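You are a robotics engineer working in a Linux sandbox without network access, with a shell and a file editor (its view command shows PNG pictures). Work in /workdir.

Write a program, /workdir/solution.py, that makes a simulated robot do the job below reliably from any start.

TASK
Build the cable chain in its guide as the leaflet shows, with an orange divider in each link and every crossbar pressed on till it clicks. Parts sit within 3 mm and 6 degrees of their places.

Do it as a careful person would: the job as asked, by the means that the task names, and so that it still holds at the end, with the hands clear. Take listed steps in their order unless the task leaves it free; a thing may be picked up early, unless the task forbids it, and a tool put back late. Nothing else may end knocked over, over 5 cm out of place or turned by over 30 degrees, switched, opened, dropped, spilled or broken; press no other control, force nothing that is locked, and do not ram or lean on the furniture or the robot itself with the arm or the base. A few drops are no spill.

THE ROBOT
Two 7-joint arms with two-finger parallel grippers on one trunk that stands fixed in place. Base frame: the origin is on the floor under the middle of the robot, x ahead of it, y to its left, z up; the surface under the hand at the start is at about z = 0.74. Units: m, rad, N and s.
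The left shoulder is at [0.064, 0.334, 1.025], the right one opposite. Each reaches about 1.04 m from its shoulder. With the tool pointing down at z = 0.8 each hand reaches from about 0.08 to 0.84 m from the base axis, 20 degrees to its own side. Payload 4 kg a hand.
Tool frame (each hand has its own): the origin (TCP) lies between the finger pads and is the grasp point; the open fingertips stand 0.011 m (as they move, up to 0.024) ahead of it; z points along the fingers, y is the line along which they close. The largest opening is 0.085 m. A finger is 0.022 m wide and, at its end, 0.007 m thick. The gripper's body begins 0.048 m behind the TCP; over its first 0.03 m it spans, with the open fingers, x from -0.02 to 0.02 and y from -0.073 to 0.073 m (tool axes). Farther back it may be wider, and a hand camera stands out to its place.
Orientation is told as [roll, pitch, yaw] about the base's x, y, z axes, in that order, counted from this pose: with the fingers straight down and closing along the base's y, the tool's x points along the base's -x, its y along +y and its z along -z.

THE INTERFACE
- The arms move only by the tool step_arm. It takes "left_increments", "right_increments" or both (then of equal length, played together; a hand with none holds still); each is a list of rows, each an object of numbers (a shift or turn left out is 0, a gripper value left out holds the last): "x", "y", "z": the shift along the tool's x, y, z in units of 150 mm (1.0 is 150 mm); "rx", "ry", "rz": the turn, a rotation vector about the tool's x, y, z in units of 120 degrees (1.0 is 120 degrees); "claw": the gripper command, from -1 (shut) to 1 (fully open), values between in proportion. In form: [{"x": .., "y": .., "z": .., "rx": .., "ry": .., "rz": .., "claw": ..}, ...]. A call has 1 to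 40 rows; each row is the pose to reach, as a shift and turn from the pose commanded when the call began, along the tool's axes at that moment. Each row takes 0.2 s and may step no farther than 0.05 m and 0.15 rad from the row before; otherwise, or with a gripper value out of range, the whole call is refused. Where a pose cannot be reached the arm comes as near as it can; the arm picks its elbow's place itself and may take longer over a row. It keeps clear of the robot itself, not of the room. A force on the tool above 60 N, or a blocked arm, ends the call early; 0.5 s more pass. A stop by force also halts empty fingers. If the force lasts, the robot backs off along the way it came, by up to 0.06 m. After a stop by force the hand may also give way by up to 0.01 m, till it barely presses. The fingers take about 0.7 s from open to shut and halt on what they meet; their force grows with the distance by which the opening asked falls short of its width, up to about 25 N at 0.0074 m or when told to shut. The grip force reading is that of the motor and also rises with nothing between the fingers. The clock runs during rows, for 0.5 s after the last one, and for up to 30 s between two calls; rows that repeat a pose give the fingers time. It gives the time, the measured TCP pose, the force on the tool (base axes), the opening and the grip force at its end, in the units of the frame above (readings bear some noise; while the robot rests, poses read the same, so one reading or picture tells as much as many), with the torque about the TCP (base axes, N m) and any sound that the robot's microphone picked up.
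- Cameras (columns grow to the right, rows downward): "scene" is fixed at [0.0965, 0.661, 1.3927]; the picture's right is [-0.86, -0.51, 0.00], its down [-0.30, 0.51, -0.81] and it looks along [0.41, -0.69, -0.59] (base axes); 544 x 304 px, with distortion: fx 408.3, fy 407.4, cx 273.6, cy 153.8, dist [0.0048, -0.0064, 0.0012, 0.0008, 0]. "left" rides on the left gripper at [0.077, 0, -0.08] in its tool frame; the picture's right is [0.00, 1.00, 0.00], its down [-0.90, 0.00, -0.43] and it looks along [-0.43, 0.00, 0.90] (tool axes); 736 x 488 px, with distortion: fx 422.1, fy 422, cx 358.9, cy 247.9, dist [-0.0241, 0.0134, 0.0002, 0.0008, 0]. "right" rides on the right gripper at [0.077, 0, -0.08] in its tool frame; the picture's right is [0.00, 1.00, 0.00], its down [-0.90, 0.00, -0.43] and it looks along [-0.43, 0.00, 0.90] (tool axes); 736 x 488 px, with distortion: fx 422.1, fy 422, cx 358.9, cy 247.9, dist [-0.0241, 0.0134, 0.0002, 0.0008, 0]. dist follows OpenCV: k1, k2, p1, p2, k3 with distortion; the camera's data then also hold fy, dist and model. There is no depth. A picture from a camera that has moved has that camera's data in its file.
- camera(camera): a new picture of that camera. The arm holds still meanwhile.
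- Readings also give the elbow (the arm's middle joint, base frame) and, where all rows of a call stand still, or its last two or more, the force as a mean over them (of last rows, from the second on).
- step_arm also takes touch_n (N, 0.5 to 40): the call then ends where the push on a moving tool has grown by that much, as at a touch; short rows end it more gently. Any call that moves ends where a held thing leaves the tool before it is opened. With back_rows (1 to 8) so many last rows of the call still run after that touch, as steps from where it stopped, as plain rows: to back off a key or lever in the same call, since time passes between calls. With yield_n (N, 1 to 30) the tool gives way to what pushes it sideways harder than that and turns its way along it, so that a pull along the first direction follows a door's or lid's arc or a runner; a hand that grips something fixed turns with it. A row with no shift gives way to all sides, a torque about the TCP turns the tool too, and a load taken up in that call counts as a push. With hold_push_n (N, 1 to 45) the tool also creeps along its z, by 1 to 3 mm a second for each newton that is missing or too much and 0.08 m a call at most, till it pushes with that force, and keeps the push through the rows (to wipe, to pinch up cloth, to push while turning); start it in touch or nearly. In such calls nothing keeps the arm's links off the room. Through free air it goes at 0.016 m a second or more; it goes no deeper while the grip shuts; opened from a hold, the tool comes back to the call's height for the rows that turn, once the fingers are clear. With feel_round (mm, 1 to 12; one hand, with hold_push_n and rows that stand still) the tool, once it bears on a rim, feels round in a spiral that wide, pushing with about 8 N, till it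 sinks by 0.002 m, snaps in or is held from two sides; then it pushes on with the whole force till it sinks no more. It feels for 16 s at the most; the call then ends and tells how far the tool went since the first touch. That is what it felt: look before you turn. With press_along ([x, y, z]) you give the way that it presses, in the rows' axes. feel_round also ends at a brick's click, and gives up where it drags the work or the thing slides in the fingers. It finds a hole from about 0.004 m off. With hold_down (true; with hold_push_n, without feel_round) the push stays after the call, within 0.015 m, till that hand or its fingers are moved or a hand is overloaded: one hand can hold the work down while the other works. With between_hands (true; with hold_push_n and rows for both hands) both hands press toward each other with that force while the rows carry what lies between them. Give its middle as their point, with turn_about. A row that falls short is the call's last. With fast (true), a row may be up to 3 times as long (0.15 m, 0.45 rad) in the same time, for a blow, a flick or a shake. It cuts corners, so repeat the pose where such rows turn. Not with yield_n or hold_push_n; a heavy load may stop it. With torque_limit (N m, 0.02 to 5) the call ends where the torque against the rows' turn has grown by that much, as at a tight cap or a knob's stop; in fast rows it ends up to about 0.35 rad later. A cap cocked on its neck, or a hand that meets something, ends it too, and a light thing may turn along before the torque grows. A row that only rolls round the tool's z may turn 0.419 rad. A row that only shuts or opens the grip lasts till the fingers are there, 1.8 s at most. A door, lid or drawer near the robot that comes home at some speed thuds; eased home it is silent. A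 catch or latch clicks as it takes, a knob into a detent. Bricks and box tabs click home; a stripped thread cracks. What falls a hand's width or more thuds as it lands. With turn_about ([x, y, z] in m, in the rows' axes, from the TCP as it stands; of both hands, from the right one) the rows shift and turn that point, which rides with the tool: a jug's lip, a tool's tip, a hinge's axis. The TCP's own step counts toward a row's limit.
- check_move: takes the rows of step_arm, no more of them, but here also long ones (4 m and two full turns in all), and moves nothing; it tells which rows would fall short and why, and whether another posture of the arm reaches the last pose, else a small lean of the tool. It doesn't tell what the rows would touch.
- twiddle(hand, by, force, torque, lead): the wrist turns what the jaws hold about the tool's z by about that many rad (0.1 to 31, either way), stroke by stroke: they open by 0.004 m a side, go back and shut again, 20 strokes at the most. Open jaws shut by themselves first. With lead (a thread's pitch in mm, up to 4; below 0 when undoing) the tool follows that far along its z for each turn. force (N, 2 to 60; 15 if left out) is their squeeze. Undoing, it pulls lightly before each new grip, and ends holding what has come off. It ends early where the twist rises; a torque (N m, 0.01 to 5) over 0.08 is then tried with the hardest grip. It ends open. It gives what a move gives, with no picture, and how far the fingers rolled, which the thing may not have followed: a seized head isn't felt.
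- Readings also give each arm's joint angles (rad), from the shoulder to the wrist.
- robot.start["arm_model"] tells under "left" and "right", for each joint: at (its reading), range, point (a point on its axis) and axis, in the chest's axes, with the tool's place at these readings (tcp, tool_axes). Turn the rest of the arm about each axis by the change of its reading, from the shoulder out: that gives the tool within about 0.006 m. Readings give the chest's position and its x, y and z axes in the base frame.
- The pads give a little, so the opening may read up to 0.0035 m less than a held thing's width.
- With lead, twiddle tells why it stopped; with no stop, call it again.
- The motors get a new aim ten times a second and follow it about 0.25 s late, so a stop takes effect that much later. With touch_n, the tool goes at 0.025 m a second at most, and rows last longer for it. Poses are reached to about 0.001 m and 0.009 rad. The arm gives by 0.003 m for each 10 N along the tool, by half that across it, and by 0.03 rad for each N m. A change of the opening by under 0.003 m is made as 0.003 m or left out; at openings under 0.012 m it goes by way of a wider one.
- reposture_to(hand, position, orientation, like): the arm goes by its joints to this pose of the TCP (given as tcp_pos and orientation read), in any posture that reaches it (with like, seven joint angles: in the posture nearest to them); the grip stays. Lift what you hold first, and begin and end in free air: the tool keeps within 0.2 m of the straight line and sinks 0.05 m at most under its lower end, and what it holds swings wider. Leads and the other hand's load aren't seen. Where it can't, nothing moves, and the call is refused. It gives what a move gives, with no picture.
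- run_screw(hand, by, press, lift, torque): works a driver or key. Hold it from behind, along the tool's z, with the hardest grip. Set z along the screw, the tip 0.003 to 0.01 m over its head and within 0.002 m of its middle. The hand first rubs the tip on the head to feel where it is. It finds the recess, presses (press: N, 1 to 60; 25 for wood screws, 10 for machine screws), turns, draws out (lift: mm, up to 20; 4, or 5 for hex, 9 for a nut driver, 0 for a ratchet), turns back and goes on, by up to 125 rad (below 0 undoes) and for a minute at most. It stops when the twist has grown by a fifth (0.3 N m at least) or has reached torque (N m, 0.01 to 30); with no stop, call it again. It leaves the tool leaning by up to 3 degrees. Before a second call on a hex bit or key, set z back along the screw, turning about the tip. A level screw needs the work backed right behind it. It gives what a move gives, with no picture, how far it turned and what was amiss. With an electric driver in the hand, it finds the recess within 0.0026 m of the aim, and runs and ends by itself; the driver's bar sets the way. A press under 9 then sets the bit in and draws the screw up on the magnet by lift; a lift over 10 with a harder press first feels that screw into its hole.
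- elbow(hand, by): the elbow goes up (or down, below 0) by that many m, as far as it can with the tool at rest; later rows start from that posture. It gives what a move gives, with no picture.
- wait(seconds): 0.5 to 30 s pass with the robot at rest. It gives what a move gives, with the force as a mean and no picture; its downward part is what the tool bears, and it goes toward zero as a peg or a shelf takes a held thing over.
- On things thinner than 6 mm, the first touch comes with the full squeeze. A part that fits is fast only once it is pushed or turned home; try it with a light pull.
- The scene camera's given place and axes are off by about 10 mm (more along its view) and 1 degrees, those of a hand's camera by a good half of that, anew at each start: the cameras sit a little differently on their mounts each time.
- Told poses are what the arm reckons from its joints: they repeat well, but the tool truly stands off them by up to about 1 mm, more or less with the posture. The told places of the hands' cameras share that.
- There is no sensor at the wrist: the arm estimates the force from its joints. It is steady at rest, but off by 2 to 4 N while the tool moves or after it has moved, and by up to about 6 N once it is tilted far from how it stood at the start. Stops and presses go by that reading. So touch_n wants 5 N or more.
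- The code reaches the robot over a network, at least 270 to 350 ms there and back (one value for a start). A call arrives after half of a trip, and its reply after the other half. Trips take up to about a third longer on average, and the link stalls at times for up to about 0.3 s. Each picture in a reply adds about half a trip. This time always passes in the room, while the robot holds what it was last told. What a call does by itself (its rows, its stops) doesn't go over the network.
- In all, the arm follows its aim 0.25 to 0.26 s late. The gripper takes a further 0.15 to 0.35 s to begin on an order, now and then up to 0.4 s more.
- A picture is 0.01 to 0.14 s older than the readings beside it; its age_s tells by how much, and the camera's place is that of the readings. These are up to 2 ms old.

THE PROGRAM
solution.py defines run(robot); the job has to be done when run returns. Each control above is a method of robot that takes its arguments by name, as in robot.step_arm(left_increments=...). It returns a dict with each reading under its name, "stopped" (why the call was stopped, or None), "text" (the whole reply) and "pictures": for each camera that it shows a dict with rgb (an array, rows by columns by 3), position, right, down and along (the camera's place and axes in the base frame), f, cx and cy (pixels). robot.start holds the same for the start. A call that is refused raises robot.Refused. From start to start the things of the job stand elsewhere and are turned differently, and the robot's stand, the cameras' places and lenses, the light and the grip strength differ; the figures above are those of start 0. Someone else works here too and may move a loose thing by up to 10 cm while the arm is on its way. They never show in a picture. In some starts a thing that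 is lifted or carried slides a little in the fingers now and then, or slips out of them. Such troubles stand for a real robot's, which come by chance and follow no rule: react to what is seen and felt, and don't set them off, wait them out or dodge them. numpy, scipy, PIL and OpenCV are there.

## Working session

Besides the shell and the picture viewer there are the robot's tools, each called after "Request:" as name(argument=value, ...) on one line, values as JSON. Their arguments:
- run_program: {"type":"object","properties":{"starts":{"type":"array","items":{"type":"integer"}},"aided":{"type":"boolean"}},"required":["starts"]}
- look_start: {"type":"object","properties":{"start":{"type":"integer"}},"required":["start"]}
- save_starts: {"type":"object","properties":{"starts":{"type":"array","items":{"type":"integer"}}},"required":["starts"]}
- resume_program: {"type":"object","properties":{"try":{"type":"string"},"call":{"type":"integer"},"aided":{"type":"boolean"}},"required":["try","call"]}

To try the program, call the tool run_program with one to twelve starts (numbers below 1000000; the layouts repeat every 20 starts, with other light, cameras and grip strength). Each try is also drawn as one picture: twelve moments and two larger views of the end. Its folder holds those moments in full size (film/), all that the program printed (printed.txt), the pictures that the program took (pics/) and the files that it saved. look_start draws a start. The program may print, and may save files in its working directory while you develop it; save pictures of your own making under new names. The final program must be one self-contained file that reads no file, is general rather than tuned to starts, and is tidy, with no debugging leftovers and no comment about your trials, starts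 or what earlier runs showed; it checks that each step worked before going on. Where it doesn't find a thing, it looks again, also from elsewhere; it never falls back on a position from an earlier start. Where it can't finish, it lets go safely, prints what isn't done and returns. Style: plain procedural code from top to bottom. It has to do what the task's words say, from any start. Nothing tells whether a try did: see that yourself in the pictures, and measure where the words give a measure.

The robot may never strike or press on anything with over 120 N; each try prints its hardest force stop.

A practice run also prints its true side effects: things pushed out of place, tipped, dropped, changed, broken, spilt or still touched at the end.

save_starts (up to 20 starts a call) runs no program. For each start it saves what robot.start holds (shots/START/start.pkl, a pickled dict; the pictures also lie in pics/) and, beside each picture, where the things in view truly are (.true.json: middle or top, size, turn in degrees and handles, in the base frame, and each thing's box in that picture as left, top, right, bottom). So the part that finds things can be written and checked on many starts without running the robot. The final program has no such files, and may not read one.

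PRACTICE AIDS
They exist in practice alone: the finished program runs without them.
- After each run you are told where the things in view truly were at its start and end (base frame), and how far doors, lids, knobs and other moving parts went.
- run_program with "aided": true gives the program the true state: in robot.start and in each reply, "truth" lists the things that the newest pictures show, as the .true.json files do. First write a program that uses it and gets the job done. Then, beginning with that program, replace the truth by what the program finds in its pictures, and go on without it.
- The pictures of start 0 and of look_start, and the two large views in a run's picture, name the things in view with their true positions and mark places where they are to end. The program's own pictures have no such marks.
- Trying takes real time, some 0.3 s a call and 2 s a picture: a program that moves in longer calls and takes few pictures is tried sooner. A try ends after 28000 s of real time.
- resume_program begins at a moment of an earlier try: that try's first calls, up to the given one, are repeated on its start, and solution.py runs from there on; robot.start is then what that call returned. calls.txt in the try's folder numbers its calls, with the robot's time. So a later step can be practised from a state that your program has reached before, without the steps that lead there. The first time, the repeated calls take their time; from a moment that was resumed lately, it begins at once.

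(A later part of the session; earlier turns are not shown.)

```bash
cd /workdir; cat src/g_work.py src/z_debug.py
```

```text
# ---------------------------------------------------------------- looking round

# places high over the table to take pictures from: x, y, yaw and lean in degrees
LOOKOUTS = {"left": [(0.54, 0.28, 270, 0), (0.56, 0.08, 270, 0), (0.54, -0.02, 90, 0), (0.46, 0.02, 5, 0),
                     (0.60, 0.0, 0, 28), (0.54, 0.18, 70, 0)],
            "right": [(0.50, -0.30, 149, 0), (0.42, -0.30, 25, 0), (0.62, -0.30, 25, 0), (0.58, -0.26, 90, 0),
                      (0.60, -0.30, 270, 0)]}
NEEDED = {"link": 5, "end bracket": 1, "divider": 5, "crossbar": 5}


def way_to(cell, hand, goal, width, held=None):
    """A free route to the goal, rising first if there is none from here, or None."""
    room = surroundings(cell, hand, but=cell["held"])
    for rise in (0, 0.02, 0.05, 0.1):
        start = raised(cell["aim"][hand], rise)
        rising, joints = swing(cell["aim"][hand], start), joints_of(cell, hand)
        for tool in rising:
            joints = None if joints is None else solve_joints(room["arm"], joints, tool)
        poses = None if joints is None else route(room, joints, start, goal, width, held)[0]
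        if poses:
            return rising + poses
    return None


def go_to(cell, hand, goal, opening=None, held=None):
    poses = way_to(cell, hand, goal, opening or reading(cell, hand, "opening"), held)
    if poses is None:
        raise Trouble(f"the {hand} arm has no free way")
    travel(cell, hand, poses, opening)


def take_picture(cell, hand):
    return cell["robot"].camera(camera=hand)["pictures"][hand]


def look(cell, hand):
    return make_view(take_picture(cell, hand), reading(cell, hand, "opening"), cell["mounts"][hand])


def look_round(cell, shift):
    """Pictures of the whole table from both hands; the first ones also tell where the cameras sit."""
    views = {}
    for hand in HANDS:
        set_posture(cell, hand, HOME[hand], cell["postures"][hand][0])
        pictures = []
        for x, y, yaw, lean in LOOKOUTS[hand]:
            go_to(cell, hand, tool_at(x - shift, y, 1.08 - shift, *np.radians([yaw, lean])), WIDEST)
            pictures.append(take_picture(cell, hand))
        go_to(cell, hand, PARK[hand])
        if hand not in cell["mounts"]:
            cell["mounts"][hand] = true_mount([make_view(picture, WIDEST, MOUNT) for picture in pictures])
        views[hand] = [make_view(picture, WIDEST, cell["mounts"][hand]) for picture in pictures]
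    return views


def look_closely(cell, item):
    """Pictures of a thing from close by and from four sides, as far as an arm gets there."""
    x, y, z = middle_of(item)
    hand, views = "left" if y > 0 else "right", []
    cell["things"].append(item)
    set_posture(cell, hand, HOME[hand], cell["postures"][hand][0])
    for side in np.arange(4) * np.pi / 2:
        for rise, lean, turn in product((0, 0.04), (0, 0.35, -0.35), (0, 0.5, -0.5)):
            goal = raised(hover_over(tool_at(x, y, z, side + turn, lean)), rise)
            near = stretch(cell["arms"][hand], goal) < REACH and hand_clear(surroundings(cell, hand), goal, WIDEST)
            poses = way_to(cell, hand, goal, WIDEST) if near else None
            if poses:
                travel(cell, hand, poses, WIDEST)
                views.append(look(cell, hand))
                break
    go_to(cell, hand, PARK[hand])
    cell["things"].pop()
    return views


def missing(cell):
    counts = dict(NEEDED, guide=1, leaflet=1)
    return [kind for kind, count in counts.items() for _ in range(count - len(of_kind(cell["things"], kind)))]


def racked_dividers(views, rack, others):
    """The dividers that stand in the rack's slots."""
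    locate(views, rack, rack["pose"] @ pose_grid((1, 0.012, 0.001)), ON_TABLE, others, 0.7)
    found = []
    for k in range(-2, 3):
        item = dict(thing("divider", rack["pose"] @ frame((0, 0.042 * k, 0.008))), rack=rack)
        search([in_orange(view) for view in views], item, [(0, 0.012, 0.001)], 1, [rack])
        found += [item] * int(looks_right(views, item, [rack]))
    return found


def take_stock(cell, views):
    """Finds what stands upright on the table or in the rack. Parts that have moved are left to the hunt."""
    maps, earlier = edge_maps(views), cell["things"]
    cell["edge"], cell["wall"] = table_bounds(views)
    known = [item for item in earlier if item["built"]] or find(views, maps, "guide", 1, [], cell["edge"])
    if known:
        known[0]["built"] = True
        known += of_kind(earlier, "leaflet") or find(views, maps, "leaflet", 1, known, known[0]["pose"][0, 3] + 0.1)
        for rack in find(views, maps, "rack", 1, known, cell["edge"]):
            known += [rack] + racked_dividers(views, rack, known)
        for kind in ("link", "end bracket", "crossbar"):
            places = [middle_of(item) for item in of_kind(earlier, kind) if not astray(item)]
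            count = NEEDED[kind] - len(of_kind(known, kind))
            known += [item for item in (find(views, maps, kind, count, known, cell["edge"]) if count else [])
                      if not earlier or any(norm(middle_of(item) - other) < 0.005 for other in places)]
    cell["things"] = known


def hunt(cell, views, kind):
    """Looks for a missing part wherever its colour shows, then from close by, and notes it if it is there."""
    known = cell["things"]
    views = [with_evidence(cell, view, kind) for view in views]
    rated = [pose_anyhow(views, kind, spot, known) for spot in likely_spots(cell, views, kind)]
    for score, item in sorted(rated, key=lambda pair: -pair[0])[:2]:
        close = [with_evidence(cell, view, kind) for view in look_closely(cell, item)] if score > 0.15 else []
        if len(close) > 1:
            score, item = pose_anyhow(close, kind, middle_of(item), known)
        if score > 0.35 and on_open_table(cell, middle_of(item)):
            known.append(item)
            return


def survey(cell):
    """Learns where everything is, looking again from other places while something is missing."""
    for shift in (0, 0.04, 0.08):
        taken = look_round(cell, shift)
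        views = taken["left"] + taken["right"]
        if not cell["things"]:
            take_stock(cell, views)
            cell["mounts"] = {hand: refined_mount(taken[hand], cell["things"]) for hand in HANDS}
            cell["things"] = []
        take_stock(cell, views)
        if not {"guide", "leaflet"} & set(missing(cell)):
            for kind in missing(cell):
                hunt(cell, views, kind)
        if not missing(cell):
            return
        print("not found:", ", ".join(missing(cell)))
    if {"guide", "leaflet"} & set(missing(cell)):
        raise Trouble("the guide or the leaflet is not to be seen")


def forget(cell, part):
    """Leaves it to the next survey to tell where the part is."""
    cell["things"] = [item for item in cell["things"] if item is not part]


# ---------------------------------------------------------------- picking

def spot(cell, view, part):
    """Corrects a standing part's pose from a close picture, a divider's by its rack's; tells whether it is there."""
    item = part.get("rack", part)
    if not astray(item) and item["kind"] != "divider":
        trial = thing(item["kind"], item["pose"])
        poses = item["pose"] @ pose_grid((0, 0.008, 0.001), (1, 0.008, 0.001), (5, 0.06, 0.03))
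        if locate([view], trial, poses, ON_TABLE, [other for other in cell["things"] if other is not item]) < 0.3:
            return False
        correction = trial["pose"] @ inv(item["pose"])
        for other in cell["things"]:
            if other is item or other.get("rack") is item:
                other["pose"] = correction @ other["pose"]
    return looks_right([view], part, cell["things"])


def grip(cell, hand, opening):
    send(cell, hand, [cell["aim"][hand]], opening)


def holds(cell, step):
    opening, grasp = reading(cell, step["hand"], "opening"), step["grasp"]
    return max(grasp["width"] - 0.003, 0.0015) < opening < grasp["span"] + 0.003


def feel_to(cell, hand, goal, force, step=0.004):
    """Goes straight to the goal or till it touches; gives how far above the goal the tool stays."""
    send(cell, hand, between(cell["aim"][hand], goal, step, 0.05)[:40], touch_n=force)
    return measured(cell, hand)[2, 3] - goal[2, 3]


def ease_off(cell, hand, goal):
    """Moves straight to the goal, slowly at first."""
    poses = between(cell["aim"][hand], goal, 0.006, 0.1)
    travel(cell, hand, poses[:2] + between(poses[:2][-1], goal, 0.02, 0.1))


def pick(cell, step):
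    """Goes to the part, looks at it closely, grips and lifts it."""
    hand, part, grasp = step["hand"], step["part"], step["grasp"]
    set_posture(cell, hand, HOME[hand], step["posture"])
    travel(cell, hand, step["approach"], grasp["opening"])
    if not spot(cell, look(cell, hand), part):
        raise Trouble(f"the {part['kind']} is no longer where it was")
    tool = part["pose"] @ grasp["pose"]
    travel(cell, hand, swing(cell["aim"][hand], hover_over(tool)))
    if feel_to(cell, hand, tool, 8) > 0.002:
        raise Trouble(f"the fingers met something on the way down to the {part['kind']}")
    grip(cell, hand, 0)
    if not holds(cell, step):
        raise Trouble(f"the {part['kind']} is not in the fingers")
    cell["held"] = part
    ease_off(cell, hand, at_height(tool, step["lifted"][2, 3]))


def set_down(cell, step, pose):
    """Lowers the held part till it touches down at the pose, lets go and draws the fingers back."""
    hand, tool = step["hand"], pose @ step["grasp"]["pose"]
    feel_to(cell, hand, raised(tool, -0.003), 7)
    grip(cell, hand, step["grasp"]["opening"])
    cell["held"] = None
    ease_off(cell, hand, hover_over(cell["aim"][hand]))


def divider_in_hand(view, expected):
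    """The held divider, if the end of its orange shows it; that tells its offset, or how far it has slid down."""
    orange = has_colour(view["colour"], "divider").astype(np.float32)
    shifts = product(np.arange(-6, 7) / 2000, [0], np.arange(17) / -1000)
    for shift in sorted(shifts, key=lambda shift: abs(shift[0]) + 0.003 * (shift[2] < 0)):
        held = thing("divider ends", expected @ frame(shift))
        uv = to_pixels(view, place(inv(view["camera"]) @ held["pose"], held["shape"]["hull"] * (1, 0, 1)))
        inside, outside = sample(orange, uv[uv[:, 1].argmin()] + [[(0, 2), (0, -2)]])[0]
        if inside > outside + 0.5:
            slack = [0.001, 0.001, 0.0002, 0.004, 0.01, 0.004]
            fit([view, in_orange(view, 1.1, 1.5)], held, slack, reaches=(3, 2, 2))
            return held
    return None


def in_hand(cell, step, view):
    """The held part as the picture shows it; it may have slid or turned between the pads."""
    kind = step["part"]["kind"]
    held = thing(kind, view["tool"] @ inv(step["grasp"]["pose"]))
    if kind == "divider":
        held = divider_in_hand(view, held["pose"])
    else:
        pads = view["tool"] @ frame((0, 0, tip_ahead(step["grasp"]["width"]) - 0.008))
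        slides = frame((0, 0, 0.006)) @ pose_grid((0, 0.008, 0.001), (2, 0.01, 0.001), (4, 0.48, 0.04))
        slack = [0.002, 0.001, 0.0005, 0.004, 0.015, 0.004]
        locate([view], held, pads @ slides @ inv(pads) @ held["pose"], slack, axes=pads)
    if not holds(cell, step) or held is None or support([view], held) < 0.3:
        raise Trouble(f"the {kind} has slipped")
    return held


# ---------------------------------------------------------------- building in

# kind: how far short of its seat it may stay when let go, the opening to let go with,
# and the offsets (along, across; in mm) to try in turn
ACROSS = [(0, a) for a in (0, -0.5, 0.5, 0, -1, 1, -0.3, 0.3, -0.7, 0.7, -1.4, 1.4)]
ROUND = [(0, 0), (1.3, 0), (-1.3, 0), (0, 0.9), (0, -0.9), (2.6, 0), (-2.6, 0), *product((1.5, -1.5), (0.9, -0.9))]
SEATING = {"link": (0.0025, 0.068, ACROSS), "end bracket": (0.0025, 0.068, ACROSS),
           "divider": (0.0025, 0.014, ROUND), "crossbar": (0.006, 0.068, ACROSS[:3])}


def seat_seen(cell, view, kind, number, held):
    """Where a part belongs as this picture shows it, told by the pins that it goes on or between."""
    guide = cell["things"][0]
    joint = {"link": number - 1, "end bracket": 5}.get(kind, number)
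    taker = cell["links"][joint - 1] if joint else guide
    others = [held] + [item for item in cell["things"] if item["built"] and item is not taker]
    seen = thing(taker["kind"], taker["pose"])
    poses = seen["pose"] @ pose_grid((0, 0.005, 0.0007), (1, 0.004, 0.0007))
    if locate([view], seen, poses, [0.003, 0.003, 0.002, 0.002, 0.002, 0.01], others, 1.5) < 0.25:
        raise Trouble("the chain is not to be seen")
    pins = place(guide["pose"], np.array([0.056 * joint, 0, 0.03]))
    return frame(place(seen["pose"] @ inv(taker["pose"]), pins) - pins) @ slot_pose(guide["pose"], kind, number)


def install(cell, step, number):
    """Lines the held part up over its seat, lowers it in and lets go; gives the pose in which it was left."""
    hand, kind = step["hand"], step["part"]["kind"]
    view = look(cell, hand)
    held = in_hand(cell, step, view)
    turned = inv(slot_pose(cell["things"][0]["pose"], kind, number)) @ step["goal"]
    seat = seat_seen(cell, view, kind, number, held)
    allowed, opening, offsets = SEATING[kind]
    room = surroundings(cell, hand, but=step["part"])
    for along, across in offsets:
        tool = seat @ frame((along / 1000, across / 1000, 0)) @ turned @ inv(held["pose"]) @ view["tool"]
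        if not hand_clear(room, tool, opening, fingers=False):
            raise Trouble(f"the {kind} has turned too far in the fingers")
        height = min(cell["aim"][hand][2, 3] + 0.006, view["tool"][2, 3])
        clear = at_height(cell["aim"][hand], height)
        travel(cell, hand, [clear] + swing(clear, at_height(tool, height)))
        short = feel_to(cell, hand, raised(tool, -0.002), 8) - 0.002
        if not holds(cell, step):
            raise Trouble(f"the {kind} has slipped")
        if short < allowed:
            grip(cell, hand, opening)
            cell["held"] = None
            ease_off(cell, hand, at_height(cell["aim"][hand], view["tool"][2, 3]))
            return seat @ turned
    raise Trouble(f"the {kind} does not go in")


def check_seated(cell, hand, kind, seat):
    """Looks whether a part that was let go sits in its place."""
    grip(cell, hand, WIDEST)
    view, seen = look(cell, hand), thing(kind, seat)
    others = [item for item in cell["things"] if item["built"]]
    poses = seat @ pose_grid((0, 0.003, 0.0007), (1, 0.003, 0.0007))
    score = locate([view], seen, poses, [0.003, 0.003, 0.002, 0.03, 0.03, 0.03], others, 1.5)
    if score < 0.25 or not in_place(seen["pose"], seat):
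        raise Trouble(f"the {kind} does not sit right")


def in_place(pose, seat):
    return np.less(apart(pose, seat), (0.004, 0.1)).all()


def press_home(cell, hand, seat):
    """Presses on the middle of a crossbar with the shut fingertips till it clicks."""
    grip(cell, hand, 0)
    above = cell["aim"][hand]
    down = -above[2, :3]
    tip = np.array([np.clip(down[0] / 0.1, -1, 1) * 0.0065, 0, tip_ahead(0) - 0.0045]) + 0.0045 * down
    tool = frame(place(seat, np.array([0, 0, 0.014])) - place(above, tip)) @ above
    travel(cell, hand, swing(above, raised(tool, 0.012)))
    for force in (22, 30, 40, 40):
        if not cell["clicks"]:
            feel_to(cell, hand, raised(tool, -0.03), force, 0.002)
            travel(cell, hand, between(cell["aim"][hand], raised(tool, 0.012), 0.015, 1))
    travel(cell, hand, swing(cell["aim"][hand], above))
    if not cell["clicks"]:
        raise Trouble("the crossbar does not click")


def carry_out(cell, step, number):
    """Takes the part and builds it in, or sets it down elsewhere."""
    hand, part = step["hand"], step["part"]
    pick(cell, step)
    travel(cell, hand, step["carry"])
    if step["way"] == "build":
        cell["clicks"] = 0
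        seat = install(cell, step, number)
        if part["kind"] == "crossbar":
            press_home(cell, hand, seat)
        else:
            check_seated(cell, hand, part["kind"], seat)
        part["built"] = True
    else:
        set_down(cell, step, step["goal"])
    part["pose"] = step["goal"]
    part.pop("rack", None)
    go_to(cell, hand, PARK[hand])


def back_out(cell, step):
    """Puts a part that is still held back where it came from, and takes the hand out of the way."""
    hand, part, grasp = step["hand"], step["part"], step["grasp"]
    for attempt in range(3):
        try:
            if cell["held"] and holds(cell, step) and attempt < 2:
                ease_off(cell, hand, at_height(cell["aim"][hand], step["above"][2, 3]))
                go_to(cell, hand, step["lifted"], held=(part["shape"], inv(grasp["pose"])))
                set_down(cell, step, part["pose"])
            grip(cell, hand, max(grasp["opening"], reading(cell, hand, "opening")))
            cell["held"] = None
            ease_off(cell, hand, hover_over(cell["aim"][hand]))
            return go_to(cell, hand, PARK[hand])
        except Trouble as trouble:
            print(trouble)
    raise Trouble(f"the {hand} hand cannot be taken out of the way")


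def build_in(cell, kind, number):
    """Puts one part in its place, first setting right whatever has fallen."""
    goal = slot_pose(cell["things"][0]["pose"], kind, number)
    goals = [goal] + [goal @ flat(0, 0, 0, np.pi)] * (kind in ("divider", "crossbar"))
    for _ in range(14):
        step = plan_step(cell, kind, goals)
        if step is None:
            raise Trouble(f"no {kind} can be reached")
        part = step["part"]
        sure = step["way"] == "build" or step["way"] == "move" and not astray(part)
        try:
            carry_out(cell, step, number)
        except Trouble as trouble:
            print(f"{kind} {number}: {trouble}")
            cell["failed"].append(part["pose"] @ step["grasp"]["pose"])
            back_out(cell, step)
            sure = False
        if not sure and not part["built"]:
            forget(cell, part)
            survey(cell)
        for item in of_kind(cell["things"], kind):
            if any(in_place(item["pose"], seat) for seat in goals) and (item["built"] or kind != "crossbar"):
                item["built"] = True
                cell["links"] += [item] * (kind == "link")
                return
    raise Trouble(f"{kind} {number} could not be built in")


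def run(robot):
    cell = dict(new_cell(robot.start), robot=robot)
    to_do = [(kind, number) for kind, count in NEEDED.items() for number in range(1, count + 1)]
    try:
        for hand, y in (("right", -0.3), ("left", 0.22)):
            start = cell["aim"][hand]
            travel(cell, hand, swing(start, frame((0.5, y, 1.1) - start[:3, 3]) @ start))
            set_posture(cell, hand, HOME[hand], cell["postures"][hand][0])
            go_to(cell, hand, PARK[hand])
        survey(cell)
        while to_do:
            build_in(cell, *to_do[0])
            to_do.pop(0)
        print("The chain is built.")
    except Trouble as trouble:
        print(f"Stopped: {trouble}.")
        print("Not done:", ", ".join(f"{kind} {number}" for kind, number in to_do))


# ================= development logging
import pickle, time, traceback
np.set_printoptions(precision=2, suppress=True, linewidth=200)
DBG = {"n": 0, "log": [], "truth": None}
_names = {'chain link': 'link', 'end bracket': 'end bracket', 'crossbar': 'crossbar', 'divider': 'divider', 'divider rest': 'rack'}
DBG["lines"] = []
def print(*a):
    DBG["lines"].append(" ".join(map(str, a)) + "\n")
def six(A, B):
    D = inv(A) @ B
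    return np.r_[D[:3, 3] * 1000, np.degrees(turn_of(D))]
def _now(cell): return cell["reply"]["time_s"]
def take_picture(cell, hand):
    r = cell["robot"].camera(camera=hand)
    DBG["n"] += 1; DBG["truth"] = r.get("truth")
    p = r["pictures"][hand]
    DBG["last"] = dict(pic=p, hand=hand, opening=reading(cell, hand, "opening"), mount=cell["mounts"].get(hand), truth=r.get("truth"), n=DBG["n"], t=_now(cell),
        things=[(t["kind"], t["pose"].copy(), t["built"]) for t in cell["things"]], notes=[], bounds=(cell["edge"], cell["wall"]))
    DBG["log"].append(DBG["last"])
    return p
def _wrap(name, after):
    f = globals()[name]
    def g(*a, **k):
        r = f(*a, **k); after(r, *a, **k); return r
    globals()[name] = g
def _plan(r, cell, *a):
    if r:
        g = r["grasp"]["pose"]
        print(f'== t{_now(cell):.0f} {r["part"]["kind"]} at {r["part"]["pose"][:2, 3]} {r["hand"]} lean {np.degrees(np.arcsin(-r["part"]["pose"][2, :3] @ g[:3, 0])):.0f} {r["way"]}' + ("" if r["way"] == "build" else f' w{r["grasp"]["width"]*1000:.0f} tilt {np.degrees(tilt_of(r["part"]["pose"])):.0f}>{np.degrees(tilt_of(r["goal"])):.0f} lean>{np.degrees(np.arcsin(-r["goal"][2, :3] @ g[:3, 0])):.0f} to {r["goal"][:2, 3]}'))
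_wrap("plan_step", _plan)
_spot = spot
def spot(cell, view, item, *a):
    P = item["pose"].copy(); r = _spot(cell, view, item, *a)
    print(f'  #{DBG["n"]} spot', r, six(P, item["pose"])[[0, 1, 5]], round(support([view], item, cell["things"]), 2))
    DBG["last"]["notes"].append(("spot", item["kind"], item["pose"].copy()))
    return r
_spot0 = spot
def _hand(r, cell, step, view):
    print(f'  #{DBG["n"]} held', six(view["tool"] @ inv(step["grasp"]["pose"]), r["pose"]), round(support([view], r), 2), reading(cell, step["hand"], "opening"))
    DBG["last"]["notes"].append(("held", r["kind"], r["pose"].copy(), step["grasp"]["pose"]))
_wrap("in_hand", _hand)
def _seat(r, cell, view, kind, number, others):
    print('   seat', six(slot_pose(cell["things"][0]["pose"], kind, number), r))
    DBG["last"]["notes"].append(("seat", kind, r.copy(), number))
_wrap("seat_seen", _seat)
def _feel(r, cell, hand, goal, force, *a):
    print(f'   feel {force} short {r*1000:.1f} off', (measured(cell, hand) - goal)[:2, 3] * 1000, 'F', reading(cell, hand, "contact_force"), "stop" if cell["reply"]["stopped"] else "", cell["reply"].get("heard") or "")
_wrap("feel_to", _feel)
_wrap("take_stock", lambda r, cell, views: print("stock ends at", DBG["n"], "missing", missing(cell), "wall", round(cell["wall"], 3)))
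def _truth(kind, p):
    T = [t for d in DBG["log"][-11:] for t in d["truth"] or [] if _names.get(t["name"]) == kind][::-1]
    t = min(T, key=lambda t: norm(np.array(t["centre"]) - p), default=None)
    return "" if t is None else f'true off {(p - t["centre"]) * 1000} tilt {t["tilt"]}'
def _any(r, views, kind, spot, known):
    it = r[1]; p = place(it["pose"], (it["shape"]["low"] + it["shape"]["high"]) / 2)
    if r[0] > 0.15: print(f'  #{DBG["n"]} anyhow {kind} {len(views)}v {r[0]:.2f} {p.round(3).tolist()} tilt {np.degrees(tilt_of(it["pose"])):.0f}', _truth(kind, p))
    if len(views) < 6: DBG["last"]["notes"].append(("hunt", kind, it["pose"].copy(), len(views)))
_wrap("pose_anyhow", _any)
DBG["moves"] = []
def _cmd(r, cell, name, **a):
    DBG["moves"].append(dict(name=name, args=a, stopped=r, t=_now(cell), text=cell["reply"]["text"] if r else "", **{h: (joints_of(cell, h), measured(cell, h), reading(cell, h, "elbow")) for h in HANDS}))
_wrap("command", _cmd)
_locate = locate
def locate(views, item, *a, **k):
    P = item["pose"].copy(); r = _locate(views, item, *a, **k); DBG["loc"] = (r, six(P, item["pose"]), item); return r
_check = check_seated
def check_seated(cell, hand, kind, seat):
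    try: _check(cell, hand, kind, seat)
    finally:
        print(f'  #{DBG["n"]} seated {DBG["loc"][0]:.2f}', DBG["loc"][1]); DBG["last"]["notes"].append(("seated", kind, DBG["loc"][2]["pose"].copy()))
_wrap("grip", lambda r, cell, hand, o: print("   grip", reading(cell, hand, "opening")) if o == 0 and DBG["step"]["way"] != "build" else 0)
DROP = {"divider": 0.4}
DBG["rng"] = np.random.default_rng(int(time.time()))
_travel = travel
def travel(cell, hand, poses, opening=None):
    step = DBG.get("step")
    if step and poses is step["carry"] and step["way"] == "build" and not DBG.get("dropped") and DBG["rng"].random() < DROP.get(step["part"]["kind"], 0):
        k = int(DBG["rng"].integers(0, len(poses) - 4)) if len(poses) > 5 else 0
        DBG["dropped"] = True
        if k > 8: _travel(cell, hand, poses[:k - 8])
        part = poses[max(0, k - 8):k + 2]
        begin, rows = cell["aim"][hand], []
        for i, T in enumerate(part):
            local = inv(begin) @ T
            rows.append(dict(zip(("x", "y", "z", "rx", "ry", "rz"), np.r_[local[:3, 3] / 0.15, turn_of(local) / np.radians(120)].tolist())))
            if i >= len(part) - 4: rows[-1]["claw"] = 2 * (step["grasp"]["width"] + 0.02) / WIDEST - 1
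        cell["reply"] = cell["robot"].step_arm(**{f"{hand}_increments": rows}); cell["aim"][hand] = part[-1]
        raise Trouble(f"TEST DROP at row {k}/{len(poses)} {part[-1][:2, 3]}")
    return _travel(cell, hand, poses, opening)
_wrap("plan_step", lambda r, *a: DBG.update(step=r))
_wrap("install", lambda r, *a: DBG.update(dropped=False))
_run = run
def run(robot):
    try:
        _run(robot)
    except Exception:
        print(traceback.format_exc()[-400:])
    import builtins
    open("full.txt", "w").write("".join(DBG["lines"]))
    builtins.print("".join(l for l in DBG["lines"] if not l.startswith((" ", "==", "stock")))[-700:])
    for d in DBG["log"]:
        d["pic"] = dict(d["pic"], rgb=np.asarray(d["pic"]["rgb"], np.uint8))
    pickle.dump(DBG["log"], open("log.pkl", "wb"))
    pickle.dump(DBG["moves"], open("moves.pkl", "wb"))
```

```bash
cd /workdir; cat src/c_see.py src/c_stray.py
```

```text
# ---------------------------------------------------------------- pictures

def make_view(picture, opening, mount):
    """A picture with its camera, its colours relative to the table's and its edge field."""
    told = np.eye(4)
    axes = np.array([picture["right"], picture["down"], picture["along"]]).T
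    told[:3, :3] = Rotation.from_matrix(axes).as_matrix()
    told[:3, 3] = picture["position"]
    view = {key: picture[key] for key in ("f", "fy", "cx", "cy", "dist")}
    view.update(tool=told @ inv(MOUNT), camera=told @ inv(MOUNT) @ mount)
    view["fingers"] = faces_of([box(*b) for b in 1000 * gripper_boxes(opening)[:6]])
    rgb = cv2.GaussianBlur(np.asarray(picture["rgb"], np.float32), (0, 0), 0.6)
    few = rgb[::4, ::4].reshape(-1, 3)
    green = (few[:, 1] + 20) / (few[:, 0] + few[:, 2] + 40)
    view["colour"] = rgb / np.maximum(np.median(few[green > np.percentile(green, 80)], axis=0), 5)
    view["image"] = np.sqrt(view["colour"] + 0.05).astype(np.float32)
    view["edges"] = edge_field(view["image"])
    view["clear"] = np.ones(rgb.shape[:2], np.float32)
    for b in gripper_boxes(opening)[:6]:
        corners = to_pixels(view, place(inv(mount), np.array(box(*b))))
        cv2.fillConvexPoly(view["clear"], cv2.convexHull(corners.astype(np.int32)), 0)
    view["clear"] = cv2.erode(view["clear"], np.ones((11, 11)))
    return view


def in_orange(view, low=1.9, high=2.7):
    """The view with nothing left in it but how orange each pixel is, told by its ratio of red to blue."""
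    colour = view["colour"] + 0.01
    image = np.dstack([np.interp(colour[..., 0] / colour[..., 2], (low, high), (0, 0.1))] * 3).astype(np.float32)
    return dict(view, image=image, edges=edge_field(image))


def edge_field(image):
    """Per pixel, the edge's strength (0 to 1) times cos and sin of twice its normal's angle."""
    gx = cv2.Sobel(image, cv2.CV_32F, 1, 0, scale=1 / 8)
    gy = cv2.Sobel(image, cv2.CV_32F, 0, 1, scale=1 / 8)
    xx, yy, xy = (gx * gx).sum(-1), (gy * gy).sum(-1), (gx * gy).sum(-1)
    return np.dstack([xx - yy, 2 * xy]) / (xx + yy + EDGE ** 2)[..., None]


def to_pixels(view, Q):
    z = np.maximum(Q[..., 2], 1e-3)
    x, y = Q[..., 0] / z, Q[..., 1] / z
    k1, k2, p1, p2, k3 = view["dist"]
    r = np.minimum(x * x + y * y, 2)
    gain = 1 + r * (k1 + r * (k2 + r * k3))
    return np.stack([view["f"] * (x * gain + 2 * p1 * x * y + p2 * (r + 2 * x * x)) + view["cx"],
                     view["fy"] * (y * gain + p1 * (r + 2 * y * y) + 2 * p2 * x * y) + view["cy"]], -1)


def in_picture(view, uv, rim=5):
    return ((uv > rim) & (uv < np.array(view["image"].shape[1::-1]) - 1 - rim)).all(-1)


def sample(image, uv, how=cv2.INTER_LINEAR):
    return cv2.remap(image, uv.astype(np.float32), None, how, borderMode=cv2.BORDER_REPLICATE)


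def hidden(faces, eye, points, grow=-3e-5):
    """Which points lie behind one of the solids as seen from the eye."""
    out = np.zeros(len(points), bool)
    for F in faces:
        rate = (points - eye) @ F[:, :3].T
        share = (grow - F[:, :3] @ eye - F[:, 3]) / np.where(np.abs(rate) < 1e-12, 1e-12, rate)
        out |= np.where(rate < 0, share, 0).max(1) < np.where(rate >= 0, share, 1).min(1).clip(None, 1)
    return out


def in_sight(view, item, points, others):
    """Indices of the item's points that the picture shows."""
    eye, world = view["camera"][:3, 3], place(item["pose"], points)
    shown = np.flatnonzero(in_picture(view, to_pixels(view, place(inv(view["camera"]), world))))
    screens = [(item["shape"]["faces"], item["pose"], -3e-5)]
    if item["kind"] not in ("pads", "divider ends"):
        screens.append((view["fingers"], view["tool"], 5e-4))
    screens += [(o["shape"]["faces"], o["pose"], -3e-5) for o in others if o is not item
                and apart(o["pose"], item["pose"])[0] < o["shape"]["radius"] + item["shape"]["radius"] + 0.04]
    for faces, pose, grow in screens:
        if len(shown):
            back = inv(pose)
            shown = shown[~hidden(faces, place(back, eye), place(back, world[shown]), grow)]
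    return shown


def outline(view, item, others):
    """Points and directions of the item's edges in the picture, a few pixels apart."""
    shape, local = item["shape"], inv(view["camera"]) @ item["pose"]
    stride = max(1, int(3.5 * norm(local[:3, 3]) / view["f"] / shape["step"] + 0.5))
    points, ways = shape["points"][::stride], shape["ways"][::stride]
    rays = points - inv(local)[:3, 3]
    sideways = np.abs((rays * ways).sum(1)) < 0.96 * norm(rays, axis=1)
    points, ways = points[sideways], ways[sideways]
    shown = in_sight(view, item, points, others)
    return points[shown], ways[shown]


def project(view, poses, points, ways):
    """Pixels and unit normals of edge points, for one pose or a stack of them."""
    local = inv(view["camera"]) @ poses
    turned = np.swapaxes(local[..., :3, :3], -1, -2)
    Q = points @ turned + local[..., None, :3, 3]
    uv = to_pixels(view, Q)
    along = to_pixels(view, Q + 1e-3 * ways @ turned) - uv
    return uv, along[..., ::-1] * [1, -1] / (norm(along, axis=-1, keepdims=True) + 1e-9)


def edge_scores(views, item, poses, others=(), blur=0.7):
    """For each pose, how well the pictures' edges bear the item out, and how many points tell."""
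    total, count = np.zeros(len(poses)), 0
    for view in views:
        points, ways = outline(view, item, others)
        if len(points) >= 8:
            uv, n = project(view, poses, points, ways)
            field = sample(cv2.GaussianBlur(view["edges"], (0, 0), blur), uv)
            agree = field[..., 0] * (n[..., 0] ** 2 - n[..., 1] ** 2) + field[..., 1] * 2 * n[..., 0] * n[..., 1]
            total += (agree * in_picture(view, uv, 0)).sum(1)
            count += len(points)
    return total / max(count, 1), count


def nearest_edges(view, uv, normals, reach):
    """Offsets along the normals to the likeliest edge within reach (pixels), and weights for them."""
    steps = np.arange(-reach - 1, reach + 1.01, 0.25)
    line = uv[:, None] + steps[:, None] * normals[:, None]
    along = (normals[:, ::-1] * [1, -1])[:, None]
    profile = sum(sample(view["image"], line + k * along, cv2.INTER_CUBIC) for k in (-1.5, 0, 1.5)) / 3
    slope, steps = norm(profile[:, 4:] - profile[:, :-4], axis=-1), steps[3:-3]
    before, peak, after = slope[:, :-2], slope[:, 1:-1], slope[:, 2:]
    merit = ((peak >= before) & (peak > after)) * np.sqrt(peak) * np.exp(-0.5 * (steps / (0.6 * reach)) ** 2)
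    best = np.arange(len(uv)), merit.argmax(1)
    bend = np.minimum(before[best] - 2 * peak[best] + after[best], -1e-9)
    offsets = steps[best[1]] + 0.125 * np.clip((before[best] - after[best]) / bend, -1, 1)
    return offsets, np.clip(peak[best] / EDGE - 0.4, 0, 1) * (merit[best] > 0)


def edge_terms(view, item, points, ways, reach):
    """Normal equations for the small move of the item that brings its outline on to the picture's edges."""
    if len(points) < 8:
        return np.zeros((6, 6)), np.zeros(6)
    uv, normals = project(view, item["pose"], points, ways)
    misfit, weights = nearest_edges(view, uv, normals, reach)
    weights = weights / (1 + (misfit / (0.3 * reach)) ** 2)
    local = inv(view["camera"]) @ item["pose"]
    Q = place(local, points)
    slopes = np.c_[normals, -(normals * Q[:, :2]).sum(1) / Q[:, 2]] * view["f"] / Q[:, 2:]
    slopes = np.c_[slopes @ local[:3, :3], np.cross(points, slopes @ local[:3, :3])]
    return (slopes.T * weights) @ slopes, (slopes.T * weights) @ misfit


def fit(views, item, slack, others=(), reaches=(4, 3, 2, 2), axes=None):
    """Moves the item on to its edges; slack is the doubt in its pose, along and about the axes (or its own)."""
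    first = item["pose"]
    twist = np.eye(6) if axes is None else adjoint(inv(axes) @ first)
    prior = twist.T @ np.diag(1 / np.array(slack) ** 2) @ twist
    seen = [(view, *outline(view, item, others)) for view in views]
    for reach in np.repeat(reaches, 2):
        off = inv(first) @ item["pose"]
        terms = [edge_terms(view, item, points, ways, reach) for view, points, ways in seen]
        change = np.linalg.solve(prior + sum(H for H, _ in terms),
                                 sum(g for _, g in terms) - prior @ np.r_[off[:3, 3], turn_of(off)])
        item["pose"] = item["pose"] @ frame(change[:3], change[3:])


def pose_grid(*spans):
    """Small poses on a grid; each span is (axis 0 to 5, half width, step)."""
    axes = [np.arange(-round(half / step), round(half / step) + 1) * step for _, half, step in spans]
    values = np.zeros((int(np.prod([len(a) for a in axes])), 6))
    values[:, [span[0] for span in spans]] = np.stack(np.meshgrid(*axes), -1).reshape(len(values), -1)
    poses = np.tile(np.eye(4), (len(values), 1, 1))
    poses[:, :3, :3] = Rotation.from_rotvec(values[:, 3:]).as_matrix()
    poses[:, :3, 3] = values[:, :3]
    return poses


def search(views, item, spans, blur, others=()):
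    """Moves the item to the pose of a grid round it that the edges bear out best."""
    poses = item["pose"] @ pose_grid(*spans)
    item["pose"] = poses[edge_scores(views, item, poses, others, blur)[0].argmax()]


def support(views, item, others=()):
    """How well the pictures show the item where it is thought to be, from 0 to 1."""
    score, count = edge_scores(views, item, item["pose"][None], others)
    return score[0] * min(1.0, count / 30)


def corner_shift(shape, A, B):
    """How far the corners of the shape's box lie apart between two poses."""
    corners = np.c_[shape["low"], shape["high"]].ravel()[CORNERS]
    return norm(place(A, corners) - place(B, corners), axis=1)


def distinct(shape, poses, count, by):
    """The first so many of the poses that differ by more than the given distance."""
    chosen = []
    for pose in poses:
        if len(chosen) < count and all(corner_shift(shape, pose, other).max() > by for other in chosen):
            chosen.append(pose)
    return chosen


def locate(views, item, poses, slack, others=(), blur=2, axes=None):
    """Fits the item from its own pose and from the likeliest of the given ones; keeps the best and rates it."""
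    likeliest = poses[np.argsort(-edge_scores(views, item, poses, others, blur)[0])[:150]]
    rated = []
    for pose in distinct(item["shape"], [item["pose"], *likeliest], 5, 0.002):
        trial = thing(item["kind"], pose)
        fit(views, trial, slack, others, axes=axes)
        moved = corner_shift(item["shape"], trial["pose"], item["pose"]).mean()
        rated.append((support(views, trial, others) - 3 * moved - 0.03 * bool(rated), trial["pose"]))
    score, item["pose"] = max(rated, key=lambda pair: pair[0])
    return score


def true_mount(views):
    """Where the camera truly sits in the tool frame, told by the open finger pads in its pictures."""
    views = [dict(view, camera=MOUNT, tool=np.eye(4)) for view in views]
    pads = thing("pads", np.eye(4))
    search(views[:3], pads, [(0, 0.018, 0.002), (1, 0.014, 0.002), (2, 0.028, 0.002)], 5)
    search(views[:3], pads, [(axis, 0.0024, 0.0004) for axis in range(3)], 1.5)
    fit(views, pads, [0.01] * 6, reaches=(5, 4, 3, 3))
    return inv(pads["pose"]) @ MOUNT


def refined_mount(views, things):
    """The mount corrected so that one camera's views also agree on the things found; they are corrected too."""
    seen = [(view, item, *outline(view, item, things)) for view in views
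            for item in things + [thing("pads", view["tool"])] if item["kind"] not in ("divider", "leaflet")]
    for reach in (4, 4, 3, 3, 2, 2):
        H, g = np.eye(6) / 0.01 ** 2, np.zeros(6)
        for view, item, points, ways in seen:
            terms, twist = edge_terms(view, item, points, ways, reach), adjoint(inv(item["pose"]) @ view["camera"])
            H, g = H + twist.T @ terms[0] @ twist, g - twist.T @ terms[1]
        change = np.linalg.solve(H, g)
        for view in views:
            view["camera"] = view["camera"] @ frame(change[:3], change[3:])
    return inv(views[0]["tool"]) @ views[0]["camera"]


# ---------------------------------------------------------------- finding things

# kind: yaws to try (from, to, step, in degrees) and the least support that counts
FINDING = {"guide": (-135, -45, 1, 0.4), "leaflet": (-135, -45, 1, 0.45), "rack": (0, 180, 1.5, 0.33),
           "link": (0, 360, 4, 0.34), "end bracket": (0, 360, 4, 0.38), "crossbar": (0, 180, 5, 0.48)}


def map_points(z):
    x, y = np.meshgrid(np.arange(*MAP_X, CELL), np.arange(*MAP_Y, CELL))
    return np.dstack([x, y, np.full_like(x, TABLE + z)])


def laid_out(view, z):
    """Pixels of the map's points at a height over the table, and which of them the picture shows."""
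    uv = to_pixels(view, place(inv(view["camera"]), map_points(z)))
    return uv, in_picture(view, uv) & (sample(view["clear"], uv) > 0.99)


def edge_maps(views):
    """For each of some heights, the spectrum of the mean edge field of the pictures laid out on that plane."""
    maps = []
    for z in LAYERS:
        total, count = 0, 0.3
        for view in views:
            uv, shown = laid_out(view, z)
            fine = edge_field(sample(view["image"], cv2.resize(uv, None, fx=2, fy=2)))
            total = total + cv2.resize(fine, shown.shape[::-1], interpolation=cv2.INTER_AREA) * shown[..., None]
            count = count + shown
        maps.append(fft.fft2(((total[..., 0] + 1j * total[..., 1]) / count).astype(np.complex64)))
    return maps


def guesses(maps, kind, yaws, count, nearest):
    """The poses on the table, beyond x = nearest, at which the kind's level edges match the maps best."""
    shape = SHAPES[kind]
    points, ways = shape["points"], shape["ways"]
    eyes = [np.array([np.cos(a), np.sin(a), 2.0]) for a in np.arange(8) * np.pi / 4 + 0.3]
    weights = np.mean([~hidden(shape["faces"], eye, points) for eye in eyes], axis=0) * (np.abs(ways[:, 2]) < 0.1)
    middle = (shape["low"] + shape["high"]) / 2 * [1, 1, 0]
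    spots = (points - middle) @ [1, 1j, 0] / CELL
    normals = -(ways @ [1, 1j, 0]) ** 2 * weights
    best, best_yaw = np.zeros(maps[0].shape), np.zeros(maps[0].shape)
    for yaw in yaws:
        turned, spectrum = spots * np.exp(1j * yaw), 0
        for z, layer in zip(LAYERS, maps):
            near = np.abs(points[:, 2] - z) < 0.004
            if near.any():
                stamp = np.zeros(layer.shape, np.complex64)
                where = np.rint(turned.imag[near]).astype(int), np.rint(turned.real[near]).astype(int)
                np.add.at(stamp, where, normals[near] * np.exp(2j * yaw))
                spectrum = spectrum + layer * fft.fft2(stamp).conj()
        score = fft.ifft2(spectrum).real
        best_yaw[score > best] = yaw
        best = np.maximum(best, score)
    best[:, np.arange(*MAP_X, CELL) < nearest] = 0
    peaks = np.argwhere(best == cv2.dilate(best, np.ones((5, 5))))
    peaks = peaks[np.argsort(-best[tuple(peaks.T)])[:count]]
    return [flat(MAP_X[0] + CELL * j, MAP_Y[0] + CELL * i, TABLE, best_yaw[i, j]) @ frame(-middle)
            for i, j in peaks]


def looks_right(views, item, others=()):
    """Whether the item's surface has the colour of its kind in the pictures."""
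    skin = item["shape"]["skin"][::len(item["shape"]["skin"]) // 300 + 1]
    found = [np.ones((1, 3))]
    for view in views:
        points = place(inv(view["camera"]) @ item["pose"], skin[in_sight(view, item, skin, others)])
        if len(points):
            found.append(sample(view["colour"], to_pixels(view, points)[None])[0])
    red, green, blue = np.median(np.vstack(found), axis=0)
    return {"link": green < 0.75 and red < 1.5 * green, "crossbar": green > 0.6 and blue > 1.19 * green,
            "end bracket": red < 1.4 * green, "rack": red > 1.35 * green, "divider": red > 2.3 * blue,
            "guide": green > 1, "leaflet": green > 1}[item["kind"]]


def overlap(one, other):
    """Whether two things would take up the same room."""
    if apart(one["pose"], other["pose"])[0] > one["shape"]["radius"] + other["shape"]["radius"]:
        return False
    for a, b in ((one, other), (other, one)):
        local = place(inv(b["pose"]) @ a["pose"], a["shape"]["skin"])
        if ((local > b["shape"]["low"] + 0.002) & (local < b["shape"]["high"] - 0.002)).all(1).mean() > 0.15:
            return True
    return False


def find(views, maps, kind, count, known, nearest):
    """Up to so many things of a kind that stand on the table, clear of the known ones."""
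    first, last, step, least = FINDING[kind]
    rated = []
    for pose in guesses(maps, kind, np.radians(np.arange(first, last, step)), 2 * count + 8, nearest):
        item = thing(kind, pose)
        if not any(overlap(item, other) for other in known):
            if kind == "leaflet":
                search(views, item, [(0, 0.024, 0.004), (1, 0.01, 0.002), (5, 0.02, 0.01)], 1.5)
            fit(views, item, ON_TABLE, known, reaches=(4, 3, 2))
            if looks_right(views, item, known):
                rated.append((support(views, item, known), item))
    found = []
    for score, item in sorted(rated, key=lambda pair: -pair[0]):
        if score > least and len(found) < count and not any(overlap(item, other) for other in found):
            found.append(item)
    return found


def table_bounds(views):
    """The table's near edge (x) and the wall that ends it on the right (y), from where its green ends."""
    green, count = 0, 0
    for view in views:
        uv, shown = laid_out(view, 0)
        colour = sample(cv2.blur(view["colour"], (3, 3)), uv)
        green = green + shown * (colour[..., 0] + colour[..., 2] < 2.22 * colour[..., 1])
        count = count + shown
    table = green > 0.5 * count
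    x, y = np.arange(*MAP_X, CELL), np.arange(*MAP_Y, CELL)
    near = x[np.argmax(table[np.abs(y) < 0.35].mean(0) > 0.5)]
    rows = table[:, (x > near) & (x < near + 0.3)].mean(1) > 0.5
    return near, y[np.argmax(rows)]


# ---------------------------------------------------------------- finding parts that lie anyhow

# kind: the kinds whose colour can be taken for its own
ALIKE = {"link": ("link", "end bracket", "leaflet"), "end bracket": ("link", "guide", "crossbar", "leaflet"),
         "divider": ("divider", "rack", "leaflet"), "crossbar": ("crossbar", "leaflet")}
SQUARE = Rotation.create_group("O").as_matrix()


def has_colour(colour, kind):
    red, green, blue = np.moveaxis(colour + 0.01, -1, 0)
    grey = (red + blue > 2.17 * green) & (red < 1.45 * green)
    return {"link": grey & (green < 0.7), "end bracket": grey & (green > 0.4), "divider": red > 2.3 * blue,
            "crossbar": grey & (green > 0.6) & (blue > 0.99 * red)}[kind]


def on_open_table(cell, points):
    """Which points lie over the table and not behind the leaflet."""
    local = place(inv(of_kind(cell["things"], "leaflet")[0]["pose"]), points)
    x, y = points[..., 0], points[..., 1]
    behind = (np.abs(local[..., 0]) < 0.21) & (local[..., 1] > 0)
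    return (x > cell["edge"] + 0.003) & (x < 1.0) & (y > cell["wall"] + 0.003) & (y < 0.45) & ~behind


def with_evidence(cell, view, kind):
    """The view with, per pixel, 1 where only a missing part of the kind fits, -1 where none can be, else 0."""
    evidence = np.where(has_colour(view["colour"], kind), 1, -1).astype(np.float32)
    v, u = np.indices(evidence.shape)
    rays = np.dstack([(u - view["cx"]) / view["f"], (v - view["cy"]) / view["fy"], 1 + 0 * u]) @ view["camera"][:3, :3].T
    eye = view["camera"][:3, 3]
    beyond = ~on_open_table(cell, eye + rays * (TABLE - eye[2]) / np.minimum(rays[..., 2:], -1e-3))
    evidence[beyond] = evidence[beyond].clip(None, 0)
    unlike, alike = np.zeros((2, *evidence.shape), np.uint8)
    for item in cell["things"]:
        for solid in item["shape"]["solids"]:
            corners = place(inv(view["camera"]) @ item["pose"], solid)
            if corners[:, 2].min() > 0.01:
                cv2.fillConvexPoly(alike if item["kind"] in ALIKE[kind] else unlike,
                                   cv2.convexHull(to_pixels(view, corners).astype(np.int32)), 1)
    evidence[unlike > 0] = evidence[unlike > 0].clip(-0.2)
    evidence[cv2.dilate(alike, np.ones((5, 5))) > 0] = 0
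    return dict(view, evidence=cv2.GaussianBlur(evidence, (0, 0), 1.5))


def votes(views, points):
    """The mean evidence for a table of points, over the pictures that show them."""
    total, count = 0, 0.7
    for view in views:
        uv = to_pixels(view, place(inv(view["camera"]), points))
        shown = in_picture(view, uv) * sample(view["clear"], uv)
        total, count = total + shown * sample(view["evidence"], uv), count + shown
    return total / count


def likely_spots(cell, views, kind):
    """The places on the table where most of the kind's colour is not accounted for."""
    spots = map_points(0)
    mass = np.max([votes(views, map_points(z)) for z in (0.003, 0.012, 0.024, 0.04)], axis=0)
    mass = (mass - 0.15).clip(0) * on_open_table(cell, spots)
    mass = cv2.GaussianBlur(mass, (0, 0), 0.4 * SHAPES[kind]["radius"] / CELL)
    peaks = np.argwhere((mass == cv2.dilate(mass, np.ones((21, 21)))) & (mass > 0.01))
    return [spots[i, j] for i, j in peaks[np.argsort(-mass[tuple(peaks.T)])[:6]]]


def jiggled(shape, poses, shift, turn, random):
    """The poses moved at random about the shape's middle; none sinks into the table."""
    moved = poses.copy()
    moved[:, :3, :3] = Rotation.from_rotvec(random.normal(0, turn, (len(poses), 3))).as_matrix() @ poses[:, :3, :3]
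    moved[:, :3, 3] += (poses - moved)[:, :3, :3] @ shape["middle"] + random.normal(0, shift, (len(poses), 3))
    moved[:, 2, 3] = np.maximum(moved[:, 2, 3], TABLE - (moved[:, 2, :3] @ shape["hull"].T).min(1))
    return moved


def colour_merit(views, shape, poses):
    """How well the evidence covers the shape at each pose; lower poses are likelier."""
    skin = shape["skin"][::len(shape["skin"]) // 120]
    points = skin @ np.swapaxes(poses[:, :3, :3], 1, 2) + poses[:, None, :3, 3]
    return votes(views, points).mean(1) - 3 * (points[..., 2].mean(1) - TABLE)


def colour_guesses(views, shape, spot, free, random):
    """Poses near the spot that fit the evidence: any if free is 1, those flat on the table if it is 0."""
    shift, turn = np.array([1, 1, free]), np.array([free, free, 1])
    poses = np.tile(frame(spot - (0, 0, 0.1)), (960, 1, 1))
    poses[:, :3, :3] = np.tile(SQUARE, (40, 1, 1))
    poses[:, :3, 3] -= poses[:, :3, :3] @ shape["middle"]
    poses = jiggled(shape, poses, 0.2 * shape["radius"] * shift, turn, random)
    merits = colour_merit(views, shape, poses)
    for size in np.geomspace(1, 0.1, 40):
        trials = jiggled(shape, poses, 0.006 * size * shift, 0.25 * size * turn, random)
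        tried = colour_merit(views, shape, trials)
        poses[tried > merits], merits = trials[tried > merits], np.maximum(tried, merits)
    return distinct(shape, poses[np.argsort(-merits)], 16 if free else 8, 0.2 * shape["radius"])


def pose_anyhow(views, kind, spot, known):
    """How well the pictures bear out a part of the kind near the spot, however it lies, and that part."""
    shape, random, rated = SHAPES[kind], np.random.default_rng(0), []
    views = [view for view in views if in_picture(view, to_pixels(view, place(inv(view["camera"]), spot)), 30)]
    for pose in [T for free in (0, 1) if views for T in colour_guesses(views, shape, spot, free, random)]:
        item = thing(kind, pose)
        for size, blur in ((1, 2.5), (0.5, 1.5)):
            trials = jiggled(shape, np.tile(item["pose"], (600, 1, 1)), 0.002 * size, 0.07 * size, random)
            trials[0] = item["pose"]
            item["pose"] = trials[edge_scores(views, item, trials, known, blur)[0].argmax()]
        fit(views, item, [0.004] * 3 + [0.1] * 3, known, reaches=(3, 2, 2))
        merit = colour_merit(views, shape, item["pose"][None])[0]
        rated.append((support(views, item, known) + 0.3 * (merit - 0.4), item))
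    score, item = max(rated, key=lambda pair: pair[0], default=(0, thing(kind, frame(spot))))
    rest = on_table(shape, settled(shape, item["pose"]), *middle_of(item)[:2])
    if corner_shift(shape, rest, item["pose"]).max() < 0.003:
        item["pose"] = rest
    if kind == "divider" and tilt_of(item["pose"]) > np.pi / 2:
        # a divider's two ends are alike
        item["pose"] = item["pose"] @ frame((0, 0, 0.03), (np.pi, 0, 0))
    return score, item
```

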